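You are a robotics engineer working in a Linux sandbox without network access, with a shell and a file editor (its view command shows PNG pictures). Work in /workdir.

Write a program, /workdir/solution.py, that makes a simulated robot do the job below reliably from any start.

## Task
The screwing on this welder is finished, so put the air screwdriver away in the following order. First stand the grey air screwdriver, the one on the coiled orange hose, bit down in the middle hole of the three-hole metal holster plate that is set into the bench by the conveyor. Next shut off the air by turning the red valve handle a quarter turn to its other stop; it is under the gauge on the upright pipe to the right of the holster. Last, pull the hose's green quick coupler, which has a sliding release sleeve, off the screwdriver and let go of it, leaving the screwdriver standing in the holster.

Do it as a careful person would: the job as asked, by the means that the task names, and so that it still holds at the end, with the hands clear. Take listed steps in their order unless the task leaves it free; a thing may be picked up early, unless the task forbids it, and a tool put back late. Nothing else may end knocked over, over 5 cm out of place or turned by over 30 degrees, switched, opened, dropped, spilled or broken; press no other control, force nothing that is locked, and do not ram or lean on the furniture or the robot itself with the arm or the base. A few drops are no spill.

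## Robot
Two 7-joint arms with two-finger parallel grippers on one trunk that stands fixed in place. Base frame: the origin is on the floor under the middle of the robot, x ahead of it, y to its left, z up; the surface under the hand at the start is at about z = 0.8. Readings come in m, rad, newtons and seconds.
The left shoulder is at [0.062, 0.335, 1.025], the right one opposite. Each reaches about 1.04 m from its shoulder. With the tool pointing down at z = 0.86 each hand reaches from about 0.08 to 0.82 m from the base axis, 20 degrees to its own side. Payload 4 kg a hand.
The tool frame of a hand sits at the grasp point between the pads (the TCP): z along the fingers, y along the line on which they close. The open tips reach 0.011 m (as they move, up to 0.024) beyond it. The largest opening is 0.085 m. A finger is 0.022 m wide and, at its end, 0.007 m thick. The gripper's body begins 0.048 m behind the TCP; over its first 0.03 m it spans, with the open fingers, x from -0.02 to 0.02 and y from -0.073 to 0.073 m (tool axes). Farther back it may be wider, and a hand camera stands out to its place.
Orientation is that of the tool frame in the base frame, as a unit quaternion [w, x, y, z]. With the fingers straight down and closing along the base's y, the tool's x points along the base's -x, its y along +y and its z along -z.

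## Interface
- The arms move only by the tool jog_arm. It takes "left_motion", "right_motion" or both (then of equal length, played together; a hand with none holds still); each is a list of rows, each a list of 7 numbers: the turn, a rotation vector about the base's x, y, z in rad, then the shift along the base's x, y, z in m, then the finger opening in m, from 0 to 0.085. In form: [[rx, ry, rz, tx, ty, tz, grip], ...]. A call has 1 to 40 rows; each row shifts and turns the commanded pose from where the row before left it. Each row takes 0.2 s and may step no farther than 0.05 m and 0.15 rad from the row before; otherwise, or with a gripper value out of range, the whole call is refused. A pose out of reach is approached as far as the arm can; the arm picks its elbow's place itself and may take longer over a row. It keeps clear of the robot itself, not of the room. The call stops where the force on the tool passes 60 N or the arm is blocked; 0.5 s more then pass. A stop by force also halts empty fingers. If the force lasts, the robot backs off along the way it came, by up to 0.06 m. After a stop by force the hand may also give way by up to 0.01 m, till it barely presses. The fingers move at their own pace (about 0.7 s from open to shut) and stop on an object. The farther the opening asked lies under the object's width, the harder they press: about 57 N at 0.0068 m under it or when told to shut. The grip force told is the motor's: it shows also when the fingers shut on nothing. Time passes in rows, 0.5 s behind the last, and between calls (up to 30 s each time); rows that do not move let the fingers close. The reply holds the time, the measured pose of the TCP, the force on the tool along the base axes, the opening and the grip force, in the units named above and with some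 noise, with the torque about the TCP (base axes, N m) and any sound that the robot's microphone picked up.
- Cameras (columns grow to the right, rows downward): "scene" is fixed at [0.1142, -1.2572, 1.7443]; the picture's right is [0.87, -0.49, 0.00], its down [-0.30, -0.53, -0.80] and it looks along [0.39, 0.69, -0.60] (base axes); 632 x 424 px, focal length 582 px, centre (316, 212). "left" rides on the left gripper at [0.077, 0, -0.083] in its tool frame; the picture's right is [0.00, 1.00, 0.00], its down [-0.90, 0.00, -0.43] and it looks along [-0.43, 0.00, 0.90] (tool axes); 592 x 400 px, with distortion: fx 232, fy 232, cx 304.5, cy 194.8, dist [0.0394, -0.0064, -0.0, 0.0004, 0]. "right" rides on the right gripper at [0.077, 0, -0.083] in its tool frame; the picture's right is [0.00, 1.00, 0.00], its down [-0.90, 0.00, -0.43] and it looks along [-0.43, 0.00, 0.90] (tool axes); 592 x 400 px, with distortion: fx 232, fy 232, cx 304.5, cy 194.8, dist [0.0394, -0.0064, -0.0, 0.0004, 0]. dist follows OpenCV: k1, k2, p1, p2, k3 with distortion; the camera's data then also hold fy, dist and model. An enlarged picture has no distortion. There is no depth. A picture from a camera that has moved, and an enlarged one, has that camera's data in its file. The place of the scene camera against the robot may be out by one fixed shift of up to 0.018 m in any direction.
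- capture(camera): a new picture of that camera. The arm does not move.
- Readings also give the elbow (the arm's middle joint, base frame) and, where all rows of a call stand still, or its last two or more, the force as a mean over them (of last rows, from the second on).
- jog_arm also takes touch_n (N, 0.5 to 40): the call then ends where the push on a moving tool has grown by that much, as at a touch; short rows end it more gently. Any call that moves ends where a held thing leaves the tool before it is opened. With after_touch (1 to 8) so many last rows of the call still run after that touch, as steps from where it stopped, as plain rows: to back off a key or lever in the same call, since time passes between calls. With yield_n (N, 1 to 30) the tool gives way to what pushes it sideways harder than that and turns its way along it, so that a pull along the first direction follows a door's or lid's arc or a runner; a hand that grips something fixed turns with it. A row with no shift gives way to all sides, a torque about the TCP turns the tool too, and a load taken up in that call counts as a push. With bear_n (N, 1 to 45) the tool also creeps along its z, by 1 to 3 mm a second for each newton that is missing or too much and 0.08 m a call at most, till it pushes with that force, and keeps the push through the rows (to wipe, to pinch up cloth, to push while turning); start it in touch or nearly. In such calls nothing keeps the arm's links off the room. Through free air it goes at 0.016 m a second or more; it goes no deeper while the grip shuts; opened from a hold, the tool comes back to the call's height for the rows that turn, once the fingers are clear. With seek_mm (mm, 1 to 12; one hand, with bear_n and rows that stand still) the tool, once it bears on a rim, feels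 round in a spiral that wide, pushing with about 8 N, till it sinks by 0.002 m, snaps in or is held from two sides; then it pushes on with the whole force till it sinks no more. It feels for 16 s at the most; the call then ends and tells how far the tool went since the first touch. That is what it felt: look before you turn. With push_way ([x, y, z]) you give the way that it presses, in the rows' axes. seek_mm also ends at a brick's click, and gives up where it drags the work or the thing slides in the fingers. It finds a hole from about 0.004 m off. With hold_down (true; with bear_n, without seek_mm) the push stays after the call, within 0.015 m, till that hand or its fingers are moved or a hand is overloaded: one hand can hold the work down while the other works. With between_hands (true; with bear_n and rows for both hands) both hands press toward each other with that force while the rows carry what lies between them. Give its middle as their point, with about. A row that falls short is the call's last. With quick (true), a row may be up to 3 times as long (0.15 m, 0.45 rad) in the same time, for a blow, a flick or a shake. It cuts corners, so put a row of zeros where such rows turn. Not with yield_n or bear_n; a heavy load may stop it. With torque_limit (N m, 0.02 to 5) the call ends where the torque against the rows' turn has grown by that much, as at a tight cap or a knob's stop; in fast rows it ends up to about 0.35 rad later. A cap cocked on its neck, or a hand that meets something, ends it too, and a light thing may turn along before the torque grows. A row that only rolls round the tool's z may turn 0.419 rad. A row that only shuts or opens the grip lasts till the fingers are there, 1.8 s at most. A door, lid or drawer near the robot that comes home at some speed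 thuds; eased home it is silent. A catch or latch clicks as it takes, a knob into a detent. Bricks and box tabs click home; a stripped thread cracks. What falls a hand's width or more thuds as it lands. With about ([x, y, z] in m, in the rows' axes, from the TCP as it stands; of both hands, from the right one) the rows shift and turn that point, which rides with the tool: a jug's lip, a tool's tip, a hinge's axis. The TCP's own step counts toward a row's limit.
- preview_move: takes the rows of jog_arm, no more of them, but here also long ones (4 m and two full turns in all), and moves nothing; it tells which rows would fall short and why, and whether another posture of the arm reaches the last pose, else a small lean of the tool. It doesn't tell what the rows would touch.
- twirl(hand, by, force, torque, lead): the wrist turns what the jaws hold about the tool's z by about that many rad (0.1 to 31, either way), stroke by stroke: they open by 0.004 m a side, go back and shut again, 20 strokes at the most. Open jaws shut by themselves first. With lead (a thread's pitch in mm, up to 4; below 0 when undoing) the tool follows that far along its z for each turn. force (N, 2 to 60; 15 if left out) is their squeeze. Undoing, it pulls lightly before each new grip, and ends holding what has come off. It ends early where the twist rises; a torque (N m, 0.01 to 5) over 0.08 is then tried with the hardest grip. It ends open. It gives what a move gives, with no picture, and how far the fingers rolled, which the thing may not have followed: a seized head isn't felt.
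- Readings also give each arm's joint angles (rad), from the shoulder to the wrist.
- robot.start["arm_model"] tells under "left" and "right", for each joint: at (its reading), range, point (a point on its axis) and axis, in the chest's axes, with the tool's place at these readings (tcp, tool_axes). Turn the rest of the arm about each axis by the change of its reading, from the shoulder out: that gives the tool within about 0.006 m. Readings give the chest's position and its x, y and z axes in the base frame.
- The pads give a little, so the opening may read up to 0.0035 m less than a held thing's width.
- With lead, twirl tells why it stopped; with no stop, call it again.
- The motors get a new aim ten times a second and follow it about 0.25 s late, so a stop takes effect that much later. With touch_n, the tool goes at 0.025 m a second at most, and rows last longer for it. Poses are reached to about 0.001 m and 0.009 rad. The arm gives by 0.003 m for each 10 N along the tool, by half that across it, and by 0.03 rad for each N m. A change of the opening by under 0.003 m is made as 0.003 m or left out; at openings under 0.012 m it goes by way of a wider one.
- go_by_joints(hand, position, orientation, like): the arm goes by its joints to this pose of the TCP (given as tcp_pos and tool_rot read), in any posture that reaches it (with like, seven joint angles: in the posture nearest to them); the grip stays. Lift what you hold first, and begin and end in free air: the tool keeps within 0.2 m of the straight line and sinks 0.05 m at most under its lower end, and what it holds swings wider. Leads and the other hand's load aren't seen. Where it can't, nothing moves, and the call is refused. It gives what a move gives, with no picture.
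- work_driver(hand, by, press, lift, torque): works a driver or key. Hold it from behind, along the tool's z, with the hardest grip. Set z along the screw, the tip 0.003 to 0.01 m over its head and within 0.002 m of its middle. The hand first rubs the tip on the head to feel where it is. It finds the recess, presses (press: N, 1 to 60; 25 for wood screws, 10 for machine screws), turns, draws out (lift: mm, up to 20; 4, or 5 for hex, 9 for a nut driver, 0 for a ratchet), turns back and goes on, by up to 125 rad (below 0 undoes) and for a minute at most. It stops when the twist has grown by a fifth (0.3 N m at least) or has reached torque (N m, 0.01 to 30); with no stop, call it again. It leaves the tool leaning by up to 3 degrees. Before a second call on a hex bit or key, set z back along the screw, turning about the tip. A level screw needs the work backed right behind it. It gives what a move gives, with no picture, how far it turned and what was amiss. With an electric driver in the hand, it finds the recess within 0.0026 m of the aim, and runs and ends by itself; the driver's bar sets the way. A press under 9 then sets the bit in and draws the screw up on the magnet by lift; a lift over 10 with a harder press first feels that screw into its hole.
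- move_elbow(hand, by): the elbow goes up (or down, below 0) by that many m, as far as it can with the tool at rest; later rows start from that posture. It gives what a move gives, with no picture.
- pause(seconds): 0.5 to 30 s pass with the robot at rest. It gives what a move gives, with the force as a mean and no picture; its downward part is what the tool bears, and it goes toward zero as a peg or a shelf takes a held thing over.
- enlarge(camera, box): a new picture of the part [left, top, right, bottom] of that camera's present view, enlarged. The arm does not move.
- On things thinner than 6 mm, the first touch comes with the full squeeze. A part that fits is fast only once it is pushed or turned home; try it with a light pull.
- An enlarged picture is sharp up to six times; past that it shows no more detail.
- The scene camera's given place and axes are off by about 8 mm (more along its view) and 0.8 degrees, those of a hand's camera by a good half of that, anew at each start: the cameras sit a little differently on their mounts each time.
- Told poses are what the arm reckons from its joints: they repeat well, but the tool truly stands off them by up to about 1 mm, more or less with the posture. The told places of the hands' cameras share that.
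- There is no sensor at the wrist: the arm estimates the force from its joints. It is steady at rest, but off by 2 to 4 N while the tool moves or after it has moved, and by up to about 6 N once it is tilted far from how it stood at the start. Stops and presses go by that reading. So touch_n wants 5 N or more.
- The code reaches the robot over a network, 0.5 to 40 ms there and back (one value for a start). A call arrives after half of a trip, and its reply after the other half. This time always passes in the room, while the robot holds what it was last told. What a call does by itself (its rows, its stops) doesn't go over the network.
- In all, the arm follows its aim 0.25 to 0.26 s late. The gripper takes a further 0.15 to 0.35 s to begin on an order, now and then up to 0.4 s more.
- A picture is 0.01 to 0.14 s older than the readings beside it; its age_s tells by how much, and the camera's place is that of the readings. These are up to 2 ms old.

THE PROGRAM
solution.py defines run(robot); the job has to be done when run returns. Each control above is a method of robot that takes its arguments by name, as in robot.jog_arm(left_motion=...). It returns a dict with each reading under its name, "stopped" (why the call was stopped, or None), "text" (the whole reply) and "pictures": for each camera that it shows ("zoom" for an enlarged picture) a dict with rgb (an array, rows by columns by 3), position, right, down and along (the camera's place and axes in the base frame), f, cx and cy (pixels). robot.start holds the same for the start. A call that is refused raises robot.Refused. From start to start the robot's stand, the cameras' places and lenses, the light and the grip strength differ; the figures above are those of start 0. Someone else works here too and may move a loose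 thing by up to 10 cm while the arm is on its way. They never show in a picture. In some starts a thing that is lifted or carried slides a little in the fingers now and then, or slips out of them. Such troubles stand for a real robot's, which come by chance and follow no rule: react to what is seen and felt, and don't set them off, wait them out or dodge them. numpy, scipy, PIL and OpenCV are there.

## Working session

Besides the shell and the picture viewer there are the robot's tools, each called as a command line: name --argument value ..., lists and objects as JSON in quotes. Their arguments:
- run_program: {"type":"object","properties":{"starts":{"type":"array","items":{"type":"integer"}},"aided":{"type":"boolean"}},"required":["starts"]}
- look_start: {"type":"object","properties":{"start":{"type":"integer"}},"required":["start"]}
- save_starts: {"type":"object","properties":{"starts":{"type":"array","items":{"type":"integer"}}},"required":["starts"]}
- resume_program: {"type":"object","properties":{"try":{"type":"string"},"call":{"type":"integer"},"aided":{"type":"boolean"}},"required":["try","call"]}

Start 0 reads:
time: 0.0
left_tcp_pos: [0.3983, 0.4187, 1.146]
left_tool_rot: [0.0, 0.0, 1.0, 0.0]
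left_contact_force: [0.0, 0.0, 0.0]
left_wrist_torque: [0.0, 0.0, 0.0]
left_grip_width: 0.0852
left_finger_force: 0.0
left_joint angles: [0.391, 0.086, 0.733, 1.47, -0.058, 1.609, -2.805]
left_elbow: [0.0999, 0.321, 1.4439]
right_tcp_pos: [0.3161, -0.3341, 1.221]
right_tool_rot: [0.0, 0.0, 1.0, 0.0]
right_contact_force: [0.0, 0.0, 0.0]
right_wrist_torque: [0.0, 0.0, 0.0]
right_grip_width: 0.0852
right_finger_force: 0.1
right_joint angles: [1.782, -0.518, 0.911, 1.421, 0.449, 2.016, 2.405]
right_elbow: [0.1101, -0.528, 1.3929]
chest position: [-0.0002, -0.0, 1.0247]
chest axes: [[1.0, -0.0002, 0.0], [0.0002, 1.0, 0.0], [0.0, 0.0, 1.0]]
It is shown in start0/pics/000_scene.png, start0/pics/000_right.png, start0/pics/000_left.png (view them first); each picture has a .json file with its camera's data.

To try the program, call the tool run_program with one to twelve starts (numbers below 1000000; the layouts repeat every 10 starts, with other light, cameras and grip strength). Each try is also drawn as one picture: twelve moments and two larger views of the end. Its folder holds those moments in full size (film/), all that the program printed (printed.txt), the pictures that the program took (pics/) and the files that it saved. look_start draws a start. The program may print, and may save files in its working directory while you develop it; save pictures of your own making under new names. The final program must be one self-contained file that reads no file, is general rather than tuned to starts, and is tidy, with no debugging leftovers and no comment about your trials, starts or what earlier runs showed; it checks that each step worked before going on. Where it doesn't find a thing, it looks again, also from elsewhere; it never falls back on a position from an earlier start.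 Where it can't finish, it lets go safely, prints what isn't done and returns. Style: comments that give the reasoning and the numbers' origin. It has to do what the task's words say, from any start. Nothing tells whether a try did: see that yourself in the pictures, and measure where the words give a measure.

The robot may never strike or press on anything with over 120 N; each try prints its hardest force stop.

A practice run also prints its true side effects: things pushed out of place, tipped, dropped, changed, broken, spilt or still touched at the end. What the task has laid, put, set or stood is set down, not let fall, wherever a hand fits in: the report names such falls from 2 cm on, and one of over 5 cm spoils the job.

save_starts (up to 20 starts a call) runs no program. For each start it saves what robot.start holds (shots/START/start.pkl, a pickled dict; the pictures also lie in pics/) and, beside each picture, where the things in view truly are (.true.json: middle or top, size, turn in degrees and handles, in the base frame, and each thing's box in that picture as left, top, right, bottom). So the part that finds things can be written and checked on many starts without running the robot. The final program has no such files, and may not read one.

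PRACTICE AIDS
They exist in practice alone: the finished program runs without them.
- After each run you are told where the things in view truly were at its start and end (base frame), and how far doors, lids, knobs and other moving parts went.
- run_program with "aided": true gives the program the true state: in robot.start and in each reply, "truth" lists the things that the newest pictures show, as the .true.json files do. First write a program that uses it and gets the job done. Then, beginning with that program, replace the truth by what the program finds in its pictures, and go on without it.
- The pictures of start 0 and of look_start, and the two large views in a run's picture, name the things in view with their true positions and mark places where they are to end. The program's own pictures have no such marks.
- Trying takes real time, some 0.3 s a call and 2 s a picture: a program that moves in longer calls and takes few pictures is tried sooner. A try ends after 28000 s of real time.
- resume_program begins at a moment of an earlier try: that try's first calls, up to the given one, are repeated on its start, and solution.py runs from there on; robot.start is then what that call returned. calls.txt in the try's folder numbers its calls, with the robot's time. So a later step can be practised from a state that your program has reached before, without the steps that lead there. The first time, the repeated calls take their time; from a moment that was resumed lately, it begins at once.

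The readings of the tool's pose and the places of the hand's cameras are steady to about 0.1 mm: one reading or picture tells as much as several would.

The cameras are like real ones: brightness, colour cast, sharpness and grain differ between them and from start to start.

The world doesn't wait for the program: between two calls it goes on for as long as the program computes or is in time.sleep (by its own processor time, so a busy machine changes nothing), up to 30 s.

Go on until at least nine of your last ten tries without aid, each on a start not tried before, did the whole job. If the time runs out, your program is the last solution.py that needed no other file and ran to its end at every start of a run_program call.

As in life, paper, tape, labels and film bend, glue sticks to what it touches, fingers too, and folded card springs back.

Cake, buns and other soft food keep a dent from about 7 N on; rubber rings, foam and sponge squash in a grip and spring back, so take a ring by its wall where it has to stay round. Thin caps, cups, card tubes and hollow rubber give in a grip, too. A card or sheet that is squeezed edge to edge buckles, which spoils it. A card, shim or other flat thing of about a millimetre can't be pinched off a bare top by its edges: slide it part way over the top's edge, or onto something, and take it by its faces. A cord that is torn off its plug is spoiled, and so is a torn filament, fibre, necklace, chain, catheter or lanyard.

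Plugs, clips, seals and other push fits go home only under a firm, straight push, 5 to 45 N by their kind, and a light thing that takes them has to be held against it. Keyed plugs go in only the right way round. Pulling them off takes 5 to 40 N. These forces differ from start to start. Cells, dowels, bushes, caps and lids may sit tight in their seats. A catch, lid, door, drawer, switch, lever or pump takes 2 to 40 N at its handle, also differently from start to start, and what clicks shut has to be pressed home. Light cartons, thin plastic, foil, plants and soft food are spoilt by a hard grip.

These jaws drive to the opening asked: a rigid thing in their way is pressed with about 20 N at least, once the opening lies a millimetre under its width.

```bash
cd /workdir; ls -laR . | head -50; cat start0/pics/*.json; nproc; free -g; python3 -c "import cv2, numpy, scipy; print(cv2.__version__, numpy.__version__, scipy.__version__)"
```

```text
.:
total 16
drwxr-xr-x  4 agent agent 4096 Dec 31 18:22 .
drwxr-xr-x 22 root  root  4096 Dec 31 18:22 ..
drwxr-xr-x  2 agent agent 4096 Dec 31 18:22 pics
drwxr-xr-x  3 agent agent 4096 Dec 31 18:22 start0

./pics:
total 8
drwxr-xr-x 2 agent agent 4096 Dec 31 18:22 .
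drwxr-xr-x 4 agent agent 4096 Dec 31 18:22 ..

./start0:
total 12
drwxr-xr-x 3 agent agent 4096 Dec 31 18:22 .
drwxr-xr-x 4 agent agent 4096 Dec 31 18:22 ..
drwxr-xr-x 2 agent agent 4096 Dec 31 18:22 pics

./start0/pics:
total 1228
drwxr-xr-x 2 agent agent   4096 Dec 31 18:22 .
drwxr-xr-x 3 agent agent   4096 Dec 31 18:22 ..
-rw-r--r-- 1 agent agent    273 Jan  1  1970 000_left.json
-rw-r--r-- 1 agent agent 375525 Jan  1  1970 000_left.png
-rw-r--r-- 1 agent agent    267 Jan  1  1970 000_right.json
-rw-r--r-- 1 agent agent 340584 Jan  1  1970 000_right.png
-rw-r--r-- 1 agent agent    198 Jan  1  1970 000_scene.json
-rw-r--r-- 1 agent agent 512422 Jan  1  1970 000_scene.png
{"position": [0.3219, 0.4188, 1.2294], "right": [0.0003, 1.0, -0.0002], "down": [0.9031, -0.0002, 0.4294], "along": [0.4294, -0.0003, -0.9031], "f": 232.0, "cx": 304.5, "cy": 194.8, "fy": 232.0, "dist": [0.0394, -0.0064, -0.0, 0.0004, 0], "model": "radial", "age_s": 0.039}{"position": [0.2379, -0.3339, 1.3042], "right": [0.0014, 1.0, 0.0007], "down": [0.903, -0.0016, 0.4295], "along": [0.4295, 0.0, -0.903], "f": 232.0, "cx": 304.5, "cy": 194.8, "fy": 232.0, "dist": [0.0394, -0.0064, -0.0, 0.0004, 0], "model": "radial", "age_s": 0.046}{"position": [0.1142, -1.2572, 1.7443], "right": [0.8714, -0.4906, 0.0], "down": [-0.2962, -0.5262, -0.7971], "along": [0.391, 0.6946, -0.6038], "f": 582.5, "cx": 316.0, "cy": 212.0, "age_s": 0.036}2
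               total        used        free      shared  buff/cache   available
Mem:               3           0           3           0           0           3
Swap:              0           0           0
4.12.0 2.3.5 1.16.1
```

View /workdir/start0/pics/000_scene.png

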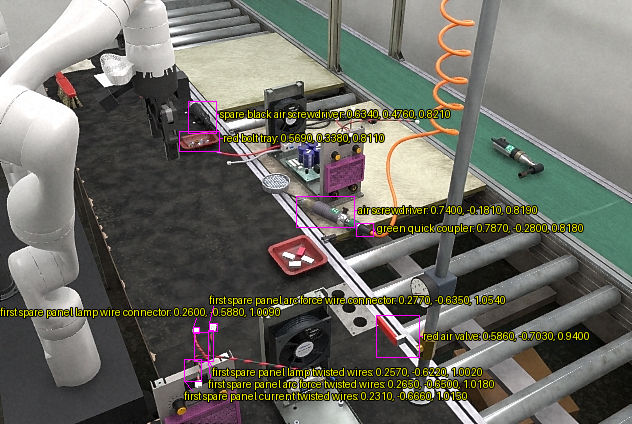

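View /workdir/start0/pics/000_right.png

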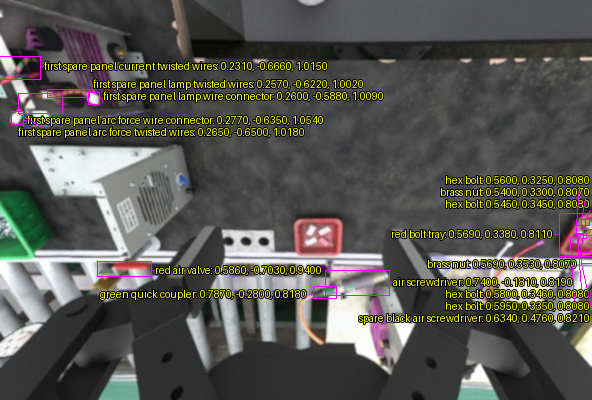

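View /workdir/start0/pics/000_left.png

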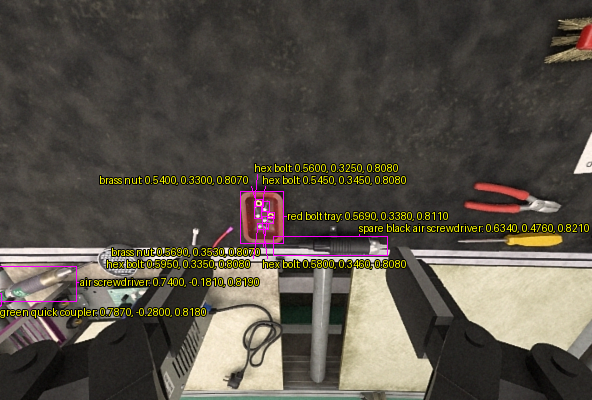

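save_starts --starts '[0,1,2,3,4,5,6,7,8,9,10,11,12,13,14,15,16,17,18,19]'

```text
shots/0: start.pkl, pics/000_scene.true.json, pics/000_right.true.json, pics/000_left.true.json
shots/1: start.pkl, pics/000_scene.true.json, pics/000_right.true.json, pics/000_left.true.json
shots/2: start.pkl, pics/000_scene.true.json, pics/000_right.true.json, pics/000_left.true.json
shots/3: start.pkl, pics/000_scene.true.json, pics/000_right.true.json, pics/000_left.true.json
shots/4: start.pkl, pics/000_scene.true.json, pics/000_right.true.json, pics/000_left.true.json
shots/5: start.pkl, pics/000_scene.true.json, pics/000_right.true.json, pics/000_left.true.json
shots/6: start.pkl, pics/000_scene.true.json, pics/000_right.true.json, pics/000_left.true.json
shots/7: start.pkl, pics/000_scene.true.json, pics/000_right.true.json, pics/000_left.true.json
shots/8: start.pkl, pics/000_scene.true.json, pics/000_right.true.json, pics/000_left.true.json
shots/9: start.pkl, pics/000_scene.true.json, pics/000_right.true.json, pics/000_left.true.json
shots/10: start.pkl, pics/000_scene.true.json, pics/000_right.true.json, pics/000_left.true.json
shots/11: start.pkl, pics/000_scene.true.json, pics/000_right.true.json, pics/000_left.true.json
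shots/12: start.pkl, pics/000_scene.true.json, pics/000_right.true.json, pics/000_left.true.json
shots/13: start.pkl, pics/000_scene.true.json, pics/000_right.true.json, pics/000_left.true.json
shots/14: start.pkl, pics/000_scene.true.json, pics/000_right.true.json, pics/000_left.true.json
shots/15: start.pkl, pics/000_scene.true.json, pics/000_right.true.json, pics/000_left.true.json
shots/16: start.pkl, pics/000_scene.true.json, pics/000_right.true.json, pics/000_left.true.json
shots/17: start.pkl, pics/000_scene.true.json, pics/000_right.true.json, pics/000_left.true.json
shots/18: start.pkl, pics/000_scene.true.json, pics/000_right.true.json, pics/000_left.true.json
shots/19: start.pkl, pics/000_scene.true.json, pics/000_right.true.json, pics/000_left.true.json
```

```bash
cd /workdir; ls -R shots/0; cat shots/0/pics/000_scene.true.json; python3 -c "
import pickle
d=pickle.load(open('shots/0/start.pkl','rb'))
for k,v in d.items():
    if k=='pictures':
        for c,p in v.items():
            print(c,{kk:(vv if kk!='rgb' else vv.shape) for kk,vv in p.items()})
    else: print(k,repr(v))
"
```

```text
shots/0:
pics
start.pkl

shots/0/pics:
000_left.json
000_left.png
000_left.true.json
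000_right.json
000_right.png
000_right.true.json
000_scene.json
000_scene.png
000_scene.true.json
{"time_s": 0.0, "things": [{"name": "air screwdriver", "centre": [0.74, -0.181, 0.819], "size": [0.036, 0.045, 0.202], "yaw": 23.0, "tilt": 90, "foot_top_z": [0.795, 0.842], "box": [296, 196, 354, 227]}, {"name": "red air valve", "centre": [0.586, -0.703, 0.94], "handles": [[0.581, -0.68, 0.94]], "moves": "turns", "axis": [-1.0, 0.0, 0.0], "pivot": [0.599, -0.75, 0.94], "now": 90.0, "shut_open": [0.0, 90.0], "box": [376, 315, 419, 357]}, {"name": "green quick coupler", "centre": [0.787, -0.28, 0.818], "size": [0.024, 0.023, 0.065], "yaw": 23.0, "tilt": 90, "foot_top_z": [0.803, 0.832], "box": [356, 223, 373, 236]}, {"name": "first spare panel lamp wire connector", "centre": [0.26, -0.588, 1.009], "size": [0.004, 0.009, 0.009], "yaw": -117.0, "tilt": 106, "foot_top_z": [1.006, 1.012], "box": [193, 327, 199, 333]}, {"name": "first spare panel arc force wire connector", "centre": [0.277, -0.635, 1.054], "size": [0.004, 0.009, 0.009], "yaw": -136.0, "tilt": 145, "foot_top_z": [1.049, 1.059], "box": [209, 323, 217, 331]}, {"name": "first spare panel lamp twisted wires", "centre": [0.257, -0.622, 1.002], "corners": [[0.259, -0.656, 0.994], [0.26, -0.588, 1.009], [0.26, -0.588, 1.009], [0.259, -0.656, 0.994]], "top_z": 1.009, "box": [194, 332, 208, 361]}, {"name": "hex bolt", "centre": [0.545, 0.345, 0.808], "size": [0.013, 0.011, 0.021], "yaw": -109.0, "tilt": 101, "foot_top_z": [0.801, 0.816]}, {"name": "brass nut", "centre": [0.54, 0.33, 0.807], "size": [0.013, 0.015, 0.006], "yaw": -80.0, "tilt": 0, "foot_top_z": [0.804, 0.81]}, {"name": "first spare panel arc force twisted wires", "centre": [0.265, -0.65, 1.018], "corners": [[0.277, -0.635, 1.054], [0.277, -0.635, 1.054], [0.258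, -0.659, 1.0], [0.26, -0.659, 0.993]], "top_z": 1.054, "box": [208, 330, 213, 361]}, {"name": "brass nut", "centre": [0.569, 0.353, 0.807], "size": [0.013, 0.015, 0.006], "yaw": 172.0, "tilt": 0, "foot_top_z": [0.804, 0.81]}, {"name": "hex bolt", "centre": [0.56, 0.325, 0.808], "size": [0.013, 0.011, 0.021], "yaw": -74.0, "tilt": 101, "foot_top_z": [0.801, 0.816]}, {"name": "red bolt tray", "centre": [0.569, 0.338, 0.811], "size": [0.068, 0.105, 0.022], "yaw": -91.0, "tilt": 0, "foot_top_z": [0.8, 0.822], "box": [179, 131, 219, 151]}, {"name": "hex bolt", "centre": [0.58, 0.346, 0.808], "size": [0.013, 0.011, 0.021], "yaw": 155.0, "tilt": 101, "foot_top_z": [0.801, 0.816]}, {"name": "hex bolt", "centre": [0.595, 0.335, 0.808], "size": [0.013, 0.011, 0.021], "yaw": 149.0, "tilt": 101, "foot_top_z": [0.801, 0.816]}, {"name": "first spare panel current twisted wires", "centre": [0.231, -0.666, 1.015], "corners": [[0.227, -0.702, 1.022], [0.234, -0.651, 1.018], [0.221, -0.647, 1.003], [0.227, -0.702, 1.022]], "top_z": 1.024, "box": [184, 359, 201, 381]}, {"name": "spare black air screwdriver", "centre": [0.634, 0.476, 0.821], "size": [0.036, 0.036, 0.243], "yaw": 0.0, "tilt": 90, "foot_top_z": [0.798, 0.843], "box": [188, 101, 216, 133]}]}stopped None
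text 'time: 0.0\nleft_tcp_pos: [0.3983, 0.4187, 1.146]\nleft_tool_rot: [0.0, 0.0, 1.0, 0.0]\nleft_contact_force: [0.0, 0.0, 0.0]\nleft_wrist_torque: [0.0, 0.0, 0.0]\nleft_grip_width: 0.0852\nleft_finger_force: 0.0\nleft_joint angles: [0.391, 0.086, 0.733, 1.47, -0.058, 1.609, -2.805]\nleft_elbow: [0.0999, 0.321, 1.4439]\nright_tcp_pos: [0.3161, -0.3341, 1.221]\nright_tool_rot: [0.0, 0.0, 1.0, 0.0]\nright_contact_force: [0.0, 0.0, 0.0]\nright_wrist_torque: [0.0, 0.0, 0.0]\nright_grip_width: 0.0852\nright_finger_force: 0.1\nright_joint angles: [1.782, -0.518, 0.911, 1.421, 0.449, 2.016, 2.405]\nright_elbow: [0.1101, -0.528, 1.3929]\nchest position: [-0.0002, -0.0, 1.0247]\nchest axes: [[1.0, -0.0002, 0.0], [0.0002, 1.0, 0.0], [0.0, 0.0, 1.0]]'
time 0.0
left_tcp_pos [0.3983, 0.4187, 1.146]
left_tool_rot [0.0, 0.0, 1.0, 0.0]
left_contact_force [0.0, 0.0, 0.0]
left_wrist_torque [0.0, 0.0, 0.0]
left_grip_width 0.0852
left_finger_force 0.0
left_joint angles [0.391, 0.086, 0.733, 1.47, -0.058, 1.609, -2.805]
left_elbow [0.0999, 0.321, 1.4439]
right_tcp_pos [0.3161, -0.3341, 1.221]
right_tool_rot [0.0, 0.0, 1.0, 0.0]
right_contact_force [0.0, 0.0, 0.0]
right_wrist_torque [0.0, 0.0, 0.0]
right_grip_width 0.0852
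right_finger_force 0.1
right_joint angles [1.782, -0.518, 0.911, 1.421, 0.449, 2.016, 2.405]
right_elbow [0.1101, -0.528, 1.3929]
chest position [-0.0002, -0.0, 1.0247]
chest axes [[1.0, -0.0002, 0.0], [0.0002, 1.0, 0.0], [0.0, 0.0, 1.0]]
scene {'position': array([ 0.1142, -1.2572,  1.7443]), 'right': array([ 0.8714, -0.4906,  0.    ]), 'down': array([-0.2962, -0.5262, -0.7971]), 'along': array([ 0.391 ,  0.6946, -0.6038]), 'f': 582.5, 'cx': 316.0, 'cy': 212.0, 'age_s': 0.036, 'rgb': (424, 632, 3)}
right {'position': array([ 0.2379, -0.3339,  1.3042]), 'right': array([1.4e-03, 1.0e+00, 7.0e-04]), 'down': array([ 0.903 , -0.0016,  0.4295]), 'along': array([ 0.4295,  0.    , -0.903 ]), 'f': 232.0, 'cx': 304.5, 'cy': 194.8, 'fy': 232.0, 'dist': array([ 0.0394, -0.0064, -0.    ,  0.0004,  0.    ]), 'model': 'radial', 'age_s': 0.046, 'rgb': (400, 592, 3)}
left {'position': array([0.3219, 0.4188, 1.2294]), 'right': array([ 3.e-04,  1.e+00, -2.e-04]), 'down': array([ 9.031e-01, -2.000e-04,  4.294e-01]), 'along': array([ 4.294e-01, -3.000e-04, -9.031e-01]), 'f': 232.0, 'cx': 304.5, 'cy': 194.8, 'fy': 232.0, 'dist': array([ 0.0394, -0.0064, -0.    ,  0.0004,  0.    ]), 'model': 'radial', 'age_s': 0.039, 'rgb': (400, 592, 3)}
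arm_model {'left': {'at': [0.39165, 0.085, 0.73374, 1.46904, -0.0576, 1.60937, -2.80422], 'range': [[-3.05433, 3.05433], [-2.19911, 2.19911], [-3.05433, 3.05433], [0.03491, 2.53073], [-3.05433, 3.05433], [-2.04204, 2.04204], [-3.05433, 3.05433]], 'point': [[0.06, 0.33, -0.1284], [0.0621, 0.335, 0.0], [0.081, 0.334, 0.2096], [0.0997, 0.3212, 0.4189], [0.2983, 0.3843, 0.4265], [0.3982, 0.4193, 0.4306], [0.3982, 0.419, 0.2631]], 'axis': [[0.0, 0.0, -1.0], [0.3817, 0.9243, 0.0], [0.0785, -0.0324, 0.9964], [-0.3333, 0.9411, 0.0569], [0.9427, 0.3315, 0.0384], [-0.3318, 0.9434, -0.0006], [0.0001, -0.0006, -1.0]], 'slides': [False, False, False, False, False, False, False], 'tcp': [0.3983, 0.4189, 0.1211], 'tool_axes': [[-1.0, -0.0008, -0.0001], [-0.0008, 1.0, -0.0006], [0.0001, -0.0006, -1.0]]}, 'right': {'at': [1.78198, -0.51906, 0.91159, 1.42017, 0.44925, 2.01568, 2.40594], 'range': [[-3.05433, 3.05433], [-2.19911, 2.19911], [-3.05433, 3.05433], [0.03491, 2.53073], [-3.05433, 3.05433], [-2.04204, 2.04204], [-3.05433, 3.05433]], 'point': [[0.06, -0.33, -0.1284], [0.0653, -0.3289, 0.0], [0.0934, -0.4296, 0.1827], [0.1105, -0.5282, 0.3678], [0.2453, -0.3986, 0.4601], [0.3161, -0.3343, 0.5057], [0.316, -0.3341, 0.3383]], 'axis': [[0.0, 0.0, 1.0], [-0.9778, -0.2096, 0.0], [-0.104, 0.4851, -0.8683], [-0.7427, 0.5427, 0.3922], [-0.6696, -0.6052, -0.4306], [-0.6706, 0.7418, 0.0003], [-0.0001, -0.0005, 1.0]], 'slides': [False, False, False, False, False, False, False], 'tcp': [0.3161, -0.3341, 0.1962], 'tool_axes': [[-1.0, 0.0006, -0.0001], [0.0006, 1.0, 0.0005], [0.0001, 0.0005, -1.0]]}}
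```

```bash
cd /workdir; python3 -c "
import pickle,json
for s in range(20):
    d=pickle.load(open(f'shots/{s}/start.pkl','rb'))
    T={}
    for c in ['scene','right','left']:
        for t in json.load(open(f'shots/{s}/pics/000_{c}.true.json'))['things']:
            T[t['name']]=t
    a=T['air screwdriver'];v=T['red air valve'];g=T['green quick coupler']
    print(s,a['centre'],a['yaw'],a['size'],'| cpl',g['centre'],'| valve',v['pivot'],v['handles'],v['axis'],v['now'],v['shut_open'],'|',d['left_tcp_pos'],d['right_tcp_pos'],d['pictures']['scene']['position'])
    print('   ',sorted(set(T)))
"
python3 -c "
from PIL import Image
for k in range(3):
    im=Image.new('RGB',(632*2,424*2))
    for i in range(4):
        im.paste(Image.open(f'/workdir/shots/{k*4+i}/pics/000_scene.png'),(632*(i%2),424*(i//2)))
    im.save(f'/tmp/m{k}.png')
"
```

```text
0 [0.74, -0.181, 0.819] 23.0 [0.036, 0.045, 0.202] | cpl [0.787, -0.28, 0.818] | valve [0.599, -0.75, 0.94] [[0.581, -0.68, 0.94]] [-1.0, 0.0, 0.0] 90.0 [0.0, 90.0] | [0.3983, 0.4187, 1.146] [0.3161, -0.3341, 1.221] [ 0.1142 -1.2572  1.7443]
    ['air screwdriver', 'brass nut', 'first spare panel arc force twisted wires', 'first spare panel arc force wire connector', 'first spare panel current twisted wires', 'first spare panel lamp twisted wires', 'first spare panel lamp wire connector', 'green quick coupler', 'hex bolt', 'red air valve', 'red bolt tray', 'spare black air screwdriver']
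1 [0.74, -0.081, 0.819] 23.0 [0.036, 0.045, 0.202] | cpl [0.787, -0.18, 0.818] | valve [0.599, -0.65, 0.94] [[0.581, -0.58, 0.94]] [-1.0, 0.0, 0.0] 90.0 [0.0, 90.0] | [0.4595, -0.0012, 1.1548] [0.3802, -0.5011, 1.1711] [ 1.3155 -0.5676  1.8545]
    ['air screwdriver', 'bare chassis', 'bare chassis breaker toggle', 'first spare panel arc force knob', 'first spare panel arc force twisted wires', 'first spare panel arc force wire connector', 'first spare panel current knob', 'first spare panel current twisted wires', 'first spare panel lamp twisted wires', 'first spare panel lamp wire connector', 'first spare panel meter twisted wires', 'first spare panel meter wire connector', 'front panel', 'gauge needle', 'green quick coupler', 'red air valve']
2 [0.74, -0.131, 0.819] 23.0 [0.036, 0.045, 0.202] | cpl [0.787, -0.23, 0.818] | valve [0.599, -0.7, 0.94] [[0.581, -0.63, 0.94]] [-1.0, 0.0, 0.0] 90.0 [0.0, 90.0] | [0.4574, -0.0478, 1.182] [0.3888, -0.4919, 1.1676] [0.7865 0.1835 1.5758]
    ['air screwdriver', 'bare chassis', 'bare chassis breaker toggle', 'bare chassis fan rotor', 'current twisted wires', 'current wire connector', 'driver holster', 'first spare panel arc force twisted wires', 'first spare panel arc force wire connector', 'first spare panel lamp twisted wires', 'first spare panel lamp wire connector', 'first spare panel meter twisted wires', 'first spare panel meter wire connector', 'front panel', 'green quick coupler', 'red air valve']
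3 [0.74, -0.181, 0.819] 23.0 [0.036, 0.045, 0.202] | cpl [0.787, -0.28, 0.818] | valve [0.599, -0.75, 0.94] [[0.581, -0.68, 0.94]] [-1.0, 0.0, 0.0] 90.0 [0.0, 90.0] | [0.5438, -0.0088, 1.1202] [0.3434, -0.4204, 1.1966] [0.7926 0.1743 1.5676]
    ['air screwdriver', 'arc force wire connector', 'current knob', 'current twisted wires', 'current wire connector', 'driver holster', 'first spare panel arc force twisted wires', 'first spare panel arc force wire connector', 'first spare panel current twisted wires', 'first spare panel lamp twisted wires', 'first spare panel lamp wire connector', 'first spare panel meter twisted wires', 'green quick coupler', 'lamp twisted wires', 'lamp wire connector', 'red air valve']
4 [0.74, -0.081, 0.819] 23.0 [0.036, 0.045, 0.202] | cpl [0.787, -0.18, 0.818] | valve [0.599, -0.65, 0.94] [[0.581, -0.58, 0.94]] [-1.0, 0.0, 0.0] 90.0 [0.0, 90.0] | [0.3986, 0.4189, 1.1483] [0.3232, -0.4369, 1.2089] [ 1.0883 -0.7093  1.6155]
    ['air screwdriver', 'bare chassis fan rotor', 'brass nut', 'first spare panel arc force knob', 'first spare panel arc force twisted wires', 'first spare panel arc force wire connector', 'first spare panel current twisted wires', 'first spare panel current wire connector', 'first spare panel lamp twisted wires', 'first spare panel lamp wire connector', 'first spare panel meter twisted wires', 'first spare panel meter wire connector', 'front panel', 'green quick coupler', 'hex bolt', 'red air valve']
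5 [0.74, -0.131, 0.819] 23.0 [0.036, 0.045, 0.202] | cpl [0.787, -0.23, 0.818] | valve [0.599, -0.7, 0.94] [[0.581, -0.63, 0.94]] [-1.0, 0.0, 0.0] 90.0 [0.0, 90.0] | [0.4595, -0.0195, 1.1905] [0.3049, -0.4493, 1.1458] [0.7713 0.247  1.5132]
    ['air screwdriver', 'bare chassis', 'bare chassis breaker toggle', 'bare chassis fan rotor', 'current twisted wires', 'driver holster', 'first spare panel arc force twisted wires', 'first spare panel arc force wire connector', 'first spare panel current twisted wires', 'first spare panel current wire connector', 'first spare panel lamp twisted wires', 'first spare panel lamp wire connector', 'first spare panel meter twisted wires', 'front panel', 'green quick coupler', 'red air valve']
6 [0.74, -0.181, 0.819] 23.0 [0.036, 0.045, 0.202] | cpl [0.788, -0.28, 0.818] | valve [0.599, -0.75, 0.94] [[0.581, -0.68, 0.94]] [-1.0, 0.0, 0.0] 90.0 [0.0, 90.0] | [0.3739, -0.04, 1.2271] [0.304, -0.4505, 1.1898] [ 1.0546 -0.1887  1.6964]
    ['air screwdriver', 'bare chassis', 'bare chassis breaker toggle', 'bare chassis fan rotor', 'first spare panel arc force twisted wires', 'first spare panel arc force wire connector', 'first spare panel current twisted wires', 'first spare panel current wire connector', 'first spare panel lamp twisted wires', 'first spare panel lamp wire connector', 'first spare panel meter twisted wires', 'front panel', 'green quick coupler', 'red air valve']
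7 [0.74, -0.081, 0.819] 23.0 [0.036, 0.045, 0.202] | cpl [0.787, -0.18, 0.818] | valve [0.599, -0.65, 0.94] [[0.581, -0.58, 0.94]] [-1.0, 0.0, 0.0] 90.0 [0.0, 90.0] | [0.398, 0.419, 1.2044] [0.3824, -0.4967, 1.1437] [0.7831 0.5318 1.769 ]
    ['air screwdriver', 'bare chassis', 'bare chassis breaker toggle', 'bare chassis fan rotor', 'capacitor board', 'driver holster', 'first spare panel arc force knob', 'first spare panel arc force twisted wires', 'first spare panel arc force wire connector', 'first spare panel lamp twisted wires', 'first spare panel lamp wire connector', 'first spare panel meter twisted wires', 'first spare panel meter wire connector', 'front panel', 'green quick coupler', 'red air valve']
8 [0.74, -0.131, 0.819] 23.0 [0.036, 0.045, 0.202] | cpl [0.787, -0.23, 0.818] | valve [0.599, -0.7, 0.94] [[0.581, -0.63, 0.94]] [-1.0, 0.0, 0.0] 90.0 [0.0, 90.0] | [0.3978, 0.4193, 1.1201] [0.3325, -0.4292, 1.219] [ 0.38   -0.7902  1.7609]
    ['air screwdriver', 'bare chassis fan rotor', 'brass nut', 'driver holster', 'first spare panel arc force twisted wires', 'first spare panel arc force wire connector', 'first spare panel current twisted wires', 'first spare panel current wire connector', 'first spare panel lamp twisted wires', 'first spare panel lamp wire connector', 'first spare panel meter twisted wires', 'first spare panel meter wire connector', 'green quick coupler', 'hex bolt', 'red air valve']
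9 [0.74, -0.081, 0.819] 23.0 [0.036, 0.045, 0.202] | cpl [0.787, -0.18, 0.818] | valve [0.599, -0.65, 0.94] [[0.581, -0.58, 0.94]] [-1.0, 0.0, 0.0] 90.0 [0.0, 90.0] | [0.4576, -0.0447, 1.1605] [0.3146, -0.3342, 1.2214] [ 0.1163 -1.1598  1.6304]
    ['air screwdriver', 'bare chassis fan rotor', 'current knob', 'current wire connector', 'driver holster', 'first spare panel arc force knob', 'first spare panel arc force twisted wires', 'first spare panel arc force wire connector', 'first spare panel current knob', 'first spare panel current twisted wires', 'first spare panel current wire connector', 'first spare panel lamp twisted wires', 'first spare panel lamp wire connector', 'first spare panel meter twisted wires', 'green quick coupler', 'red air valve']
10 [0.74, -0.181, 0.819] 23.0 [0.036, 0.045, 0.202] | cpl [0.788, -0.28, 0.818] | valve [0.599, -0.75, 0.94] [[0.581, -0.68, 0.94]] [-1.0, 0.0, 0.0] 90.0 [0.0, 90.0] | [0.3986, 0.4181, 1.1462] [0.3555, -0.4113, 1.1674] [ 0.4972 -0.8271  1.812 ]
    ['air screwdriver', 'bare chassis fan rotor', 'brass nut', 'driver holster', 'first spare panel arc force knob', 'first spare panel arc force twisted wires', 'first spare panel arc force wire connector', 'first spare panel current knob', 'first spare panel current twisted wires', 'first spare panel current wire connector', 'first spare panel lamp twisted wires', 'first spare panel lamp wire connector', 'first spare panel meter twisted wires', 'green quick coupler', 'hex bolt', 'red air valve']
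11 [0.74, -0.081, 0.819] 23.0 [0.036, 0.045, 0.202] | cpl [0.787, -0.18, 0.818] | valve [0.599, -0.65, 0.94] [[0.581, -0.58, 0.94]] [-1.0, 0.0, 0.0] 90.0 [0.0, 90.0] | [0.4532, -0.0819, 1.1203] [0.4069, -0.4779, 1.1419] [ 0.4703 -0.9548  1.4555]
    ['air screwdriver', 'bare chassis', 'bare chassis breaker toggle', 'bare chassis fan rotor', 'first spare panel arc force knob', 'first spare panel arc force twisted wires', 'first spare panel arc force wire connector', 'first spare panel current knob', 'first spare panel current twisted wires', 'first spare panel current wire connector', 'first spare panel lamp twisted wires', 'first spare panel lamp wire connector', 'first spare panel meter twisted wires', 'first spare panel meter wire connector', 'green quick coupler', 'red air valve']
12 [0.74, -0.131, 0.819] 23.0 [0.036, 0.045, 0.202] | cpl [0.787, -0.23, 0.818] | valve [0.599, -0.7, 0.94] [[0.581, -0.63, 0.94]] [-1.0, 0.0, 0.0] 90.0 [0.0, 90.0] | [0.3983, 0.4189, 1.173] [0.3761, -0.3925, 1.1526] [ 0.4053 -0.8089  1.7711]
    ['air screwdriver', 'bare chassis', 'bare chassis breaker toggle', 'bare chassis fan rotor', 'brass nut', 'driver holster', 'first spare panel arc force knob', 'first spare panel arc force twisted wires', 'first spare panel arc force wire connector', 'first spare panel current twisted wires', 'first spare panel lamp twisted wires', 'first spare panel lamp wire connector', 'first spare panel meter twisted wires', 'front panel', 'green quick coupler', 'red air valve']
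13 [0.74, -0.181, 0.819] 23.0 [0.036, 0.045, 0.202] | cpl [0.787, -0.28, 0.818] | valve [0.599, -0.75, 0.94] [[0.581, -0.68, 0.94]] [-1.0, 0.0, 0.0] 90.0 [0.0, 90.0] | [0.5434, -0.011, 1.1199] [0.4191, -0.5385, 1.1197] [ 0.9451 -0.8227  1.5972]
    ['air screwdriver', 'bare chassis', 'bare chassis breaker toggle', 'bare chassis fan rotor', 'current twisted wires', 'driver holster', 'first spare panel arc force twisted wires', 'first spare panel arc force wire connector', 'first spare panel current knob', 'first spare panel current wire connector', 'first spare panel lamp twisted wires', 'first spare panel lamp wire connector', 'first spare panel meter twisted wires', 'front panel', 'green quick coupler', 'red air valve']
14 [0.74, -0.081, 0.819] 23.0 [0.036, 0.045, 0.202] | cpl [0.787, -0.18, 0.818] | valve [0.599, -0.65, 0.94] [[0.581, -0.58, 0.94]] [-1.0, 0.0, 0.0] 90.0 [0.0, 90.0] | [0.3984, 0.4191, 1.1202] [0.3331, -0.4292, 1.2016] [ 0.4632 -0.9497  1.533 ]
    ['air screwdriver', 'bare chassis fan rotor', 'brass nut', 'first spare panel arc force knob', 'first spare panel arc force twisted wires', 'first spare panel arc force wire connector', 'first spare panel current knob', 'first spare panel current twisted wires', 'first spare panel current wire connector', 'first spare panel lamp twisted wires', 'first spare panel lamp wire connector', 'first spare panel meter twisted wires', 'first spare panel meter wire connector', 'green quick coupler', 'hex bolt', 'red air valve']
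15 [0.74, -0.131, 0.819] 23.0 [0.036, 0.045, 0.202] | cpl [0.787, -0.23, 0.818] | valve [0.599, -0.7, 0.94] [[0.581, -0.63, 0.94]] [-1.0, 0.0, 0.0] 90.0 [0.0, 90.0] | [0.3984, 0.4194, 1.1198] [0.3089, -0.3396, 1.2162] [ 0.6374 -0.7506  1.8088]
    ['air screwdriver', 'brass nut', 'driver holster', 'first spare panel arc force twisted wires', 'first spare panel arc force wire connector', 'first spare panel current twisted wires', 'first spare panel lamp twisted wires', 'first spare panel lamp wire connector', 'first spare panel meter twisted wires', 'green quick coupler', 'hex bolt', 'red air valve', 'red bolt tray']
16 [0.74, -0.181, 0.819] 23.0 [0.036, 0.045, 0.202] | cpl [0.787, -0.28, 0.818] | valve [0.599, -0.75, 0.94] [[0.581, -0.68, 0.94]] [-1.0, 0.0, 0.0] 90.0 [0.0, 90.0] | [0.456, -0.0625, 1.1199] [0.4078, -0.4762, 1.1205] [ 0.18   -1.4083  2.1112]
    ['air screwdriver', 'bare chassis', 'bare chassis breaker toggle', 'bare chassis fan rotor', 'connector housing', 'current knob', 'driver bit', 'first spare panel arc force knob', 'first spare panel arc force twisted wires', 'first spare panel current knob', 'first spare panel current twisted wires', 'first spare panel lamp twisted wires', 'first spare panel meter twisted wires', 'front panel', 'green quick coupler', 'red air valve']
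17 [0.74, -0.081, 0.819] 23.0 [0.036, 0.045, 0.202] | cpl [0.788, -0.18, 0.818] | valve [0.599, -0.65, 0.94] [[0.581, -0.58, 0.94]] [-1.0, 0.0, 0.0] 90.0 [0.0, 90.0] | [0.4596, -0.0016, 1.1834] [0.314, -0.4439, 1.1662] [ 0.4183 -0.9868  1.3977]
    ['air screwdriver', 'bare chassis fan rotor', 'driver holster', 'first spare panel arc force knob', 'first spare panel arc force twisted wires', 'first spare panel arc force wire connector', 'first spare panel current knob', 'first spare panel current twisted wires', 'first spare panel current wire connector', 'first spare panel lamp twisted wires', 'first spare panel lamp wire connector', 'first spare panel meter twisted wires', 'first spare panel meter wire connector', 'front panel', 'green quick coupler', 'red air valve']
18 [0.74, -0.131, 0.819] 23.0 [0.036, 0.045, 0.202] | cpl [0.788, -0.23, 0.818] | valve [0.599, -0.7, 0.94] [[0.581, -0.63, 0.94]] [-1.0, 0.0, 0.0] 90.0 [0.0, 90.0] | [0.4599, -0.0049, 1.1969] [0.3193, -0.4399, 1.2119] [ 1.0461 -0.1583  1.6501]
    ['air screwdriver', 'bare chassis breaker toggle', 'bare chassis fan rotor', 'current twisted wires', 'driver holster', 'first spare panel arc force twisted wires', 'first spare panel arc force wire connector', 'first spare panel current twisted wires', 'first spare panel current wire connector', 'first spare panel lamp twisted wires', 'first spare panel lamp wire connector', 'first spare panel meter twisted wires', 'first spare panel meter wire connector', 'front panel', 'green quick coupler', 'red air valve']
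19 [0.74, -0.081, 0.819] 23.0 [0.036, 0.045, 0.202] | cpl [0.787, -0.18, 0.818] | valve [0.599, -0.65, 0.94] [[0.581, -0.58, 0.94]] [-1.0, 0.0, 0.0] 90.0 [0.0, 90.0] | [0.4603, -0.0035, 1.2049] [0.3235, -0.4369, 1.1913] [ 0.3786 -0.9265  1.4705]
    ['air screwdriver', 'bare chassis', 'bare chassis breaker toggle', 'bare chassis fan rotor', 'driver holster', 'first spare panel arc force twisted wires', 'first spare panel arc force wire connector', 'first spare panel current twisted wires', 'first spare panel current wire connector', 'first spare panel lamp twisted wires', 'first spare panel lamp wire connector', 'first spare panel meter twisted wires', 'first spare panel meter wire connector', 'front panel', 'green quick coupler', 'red air valve']
```

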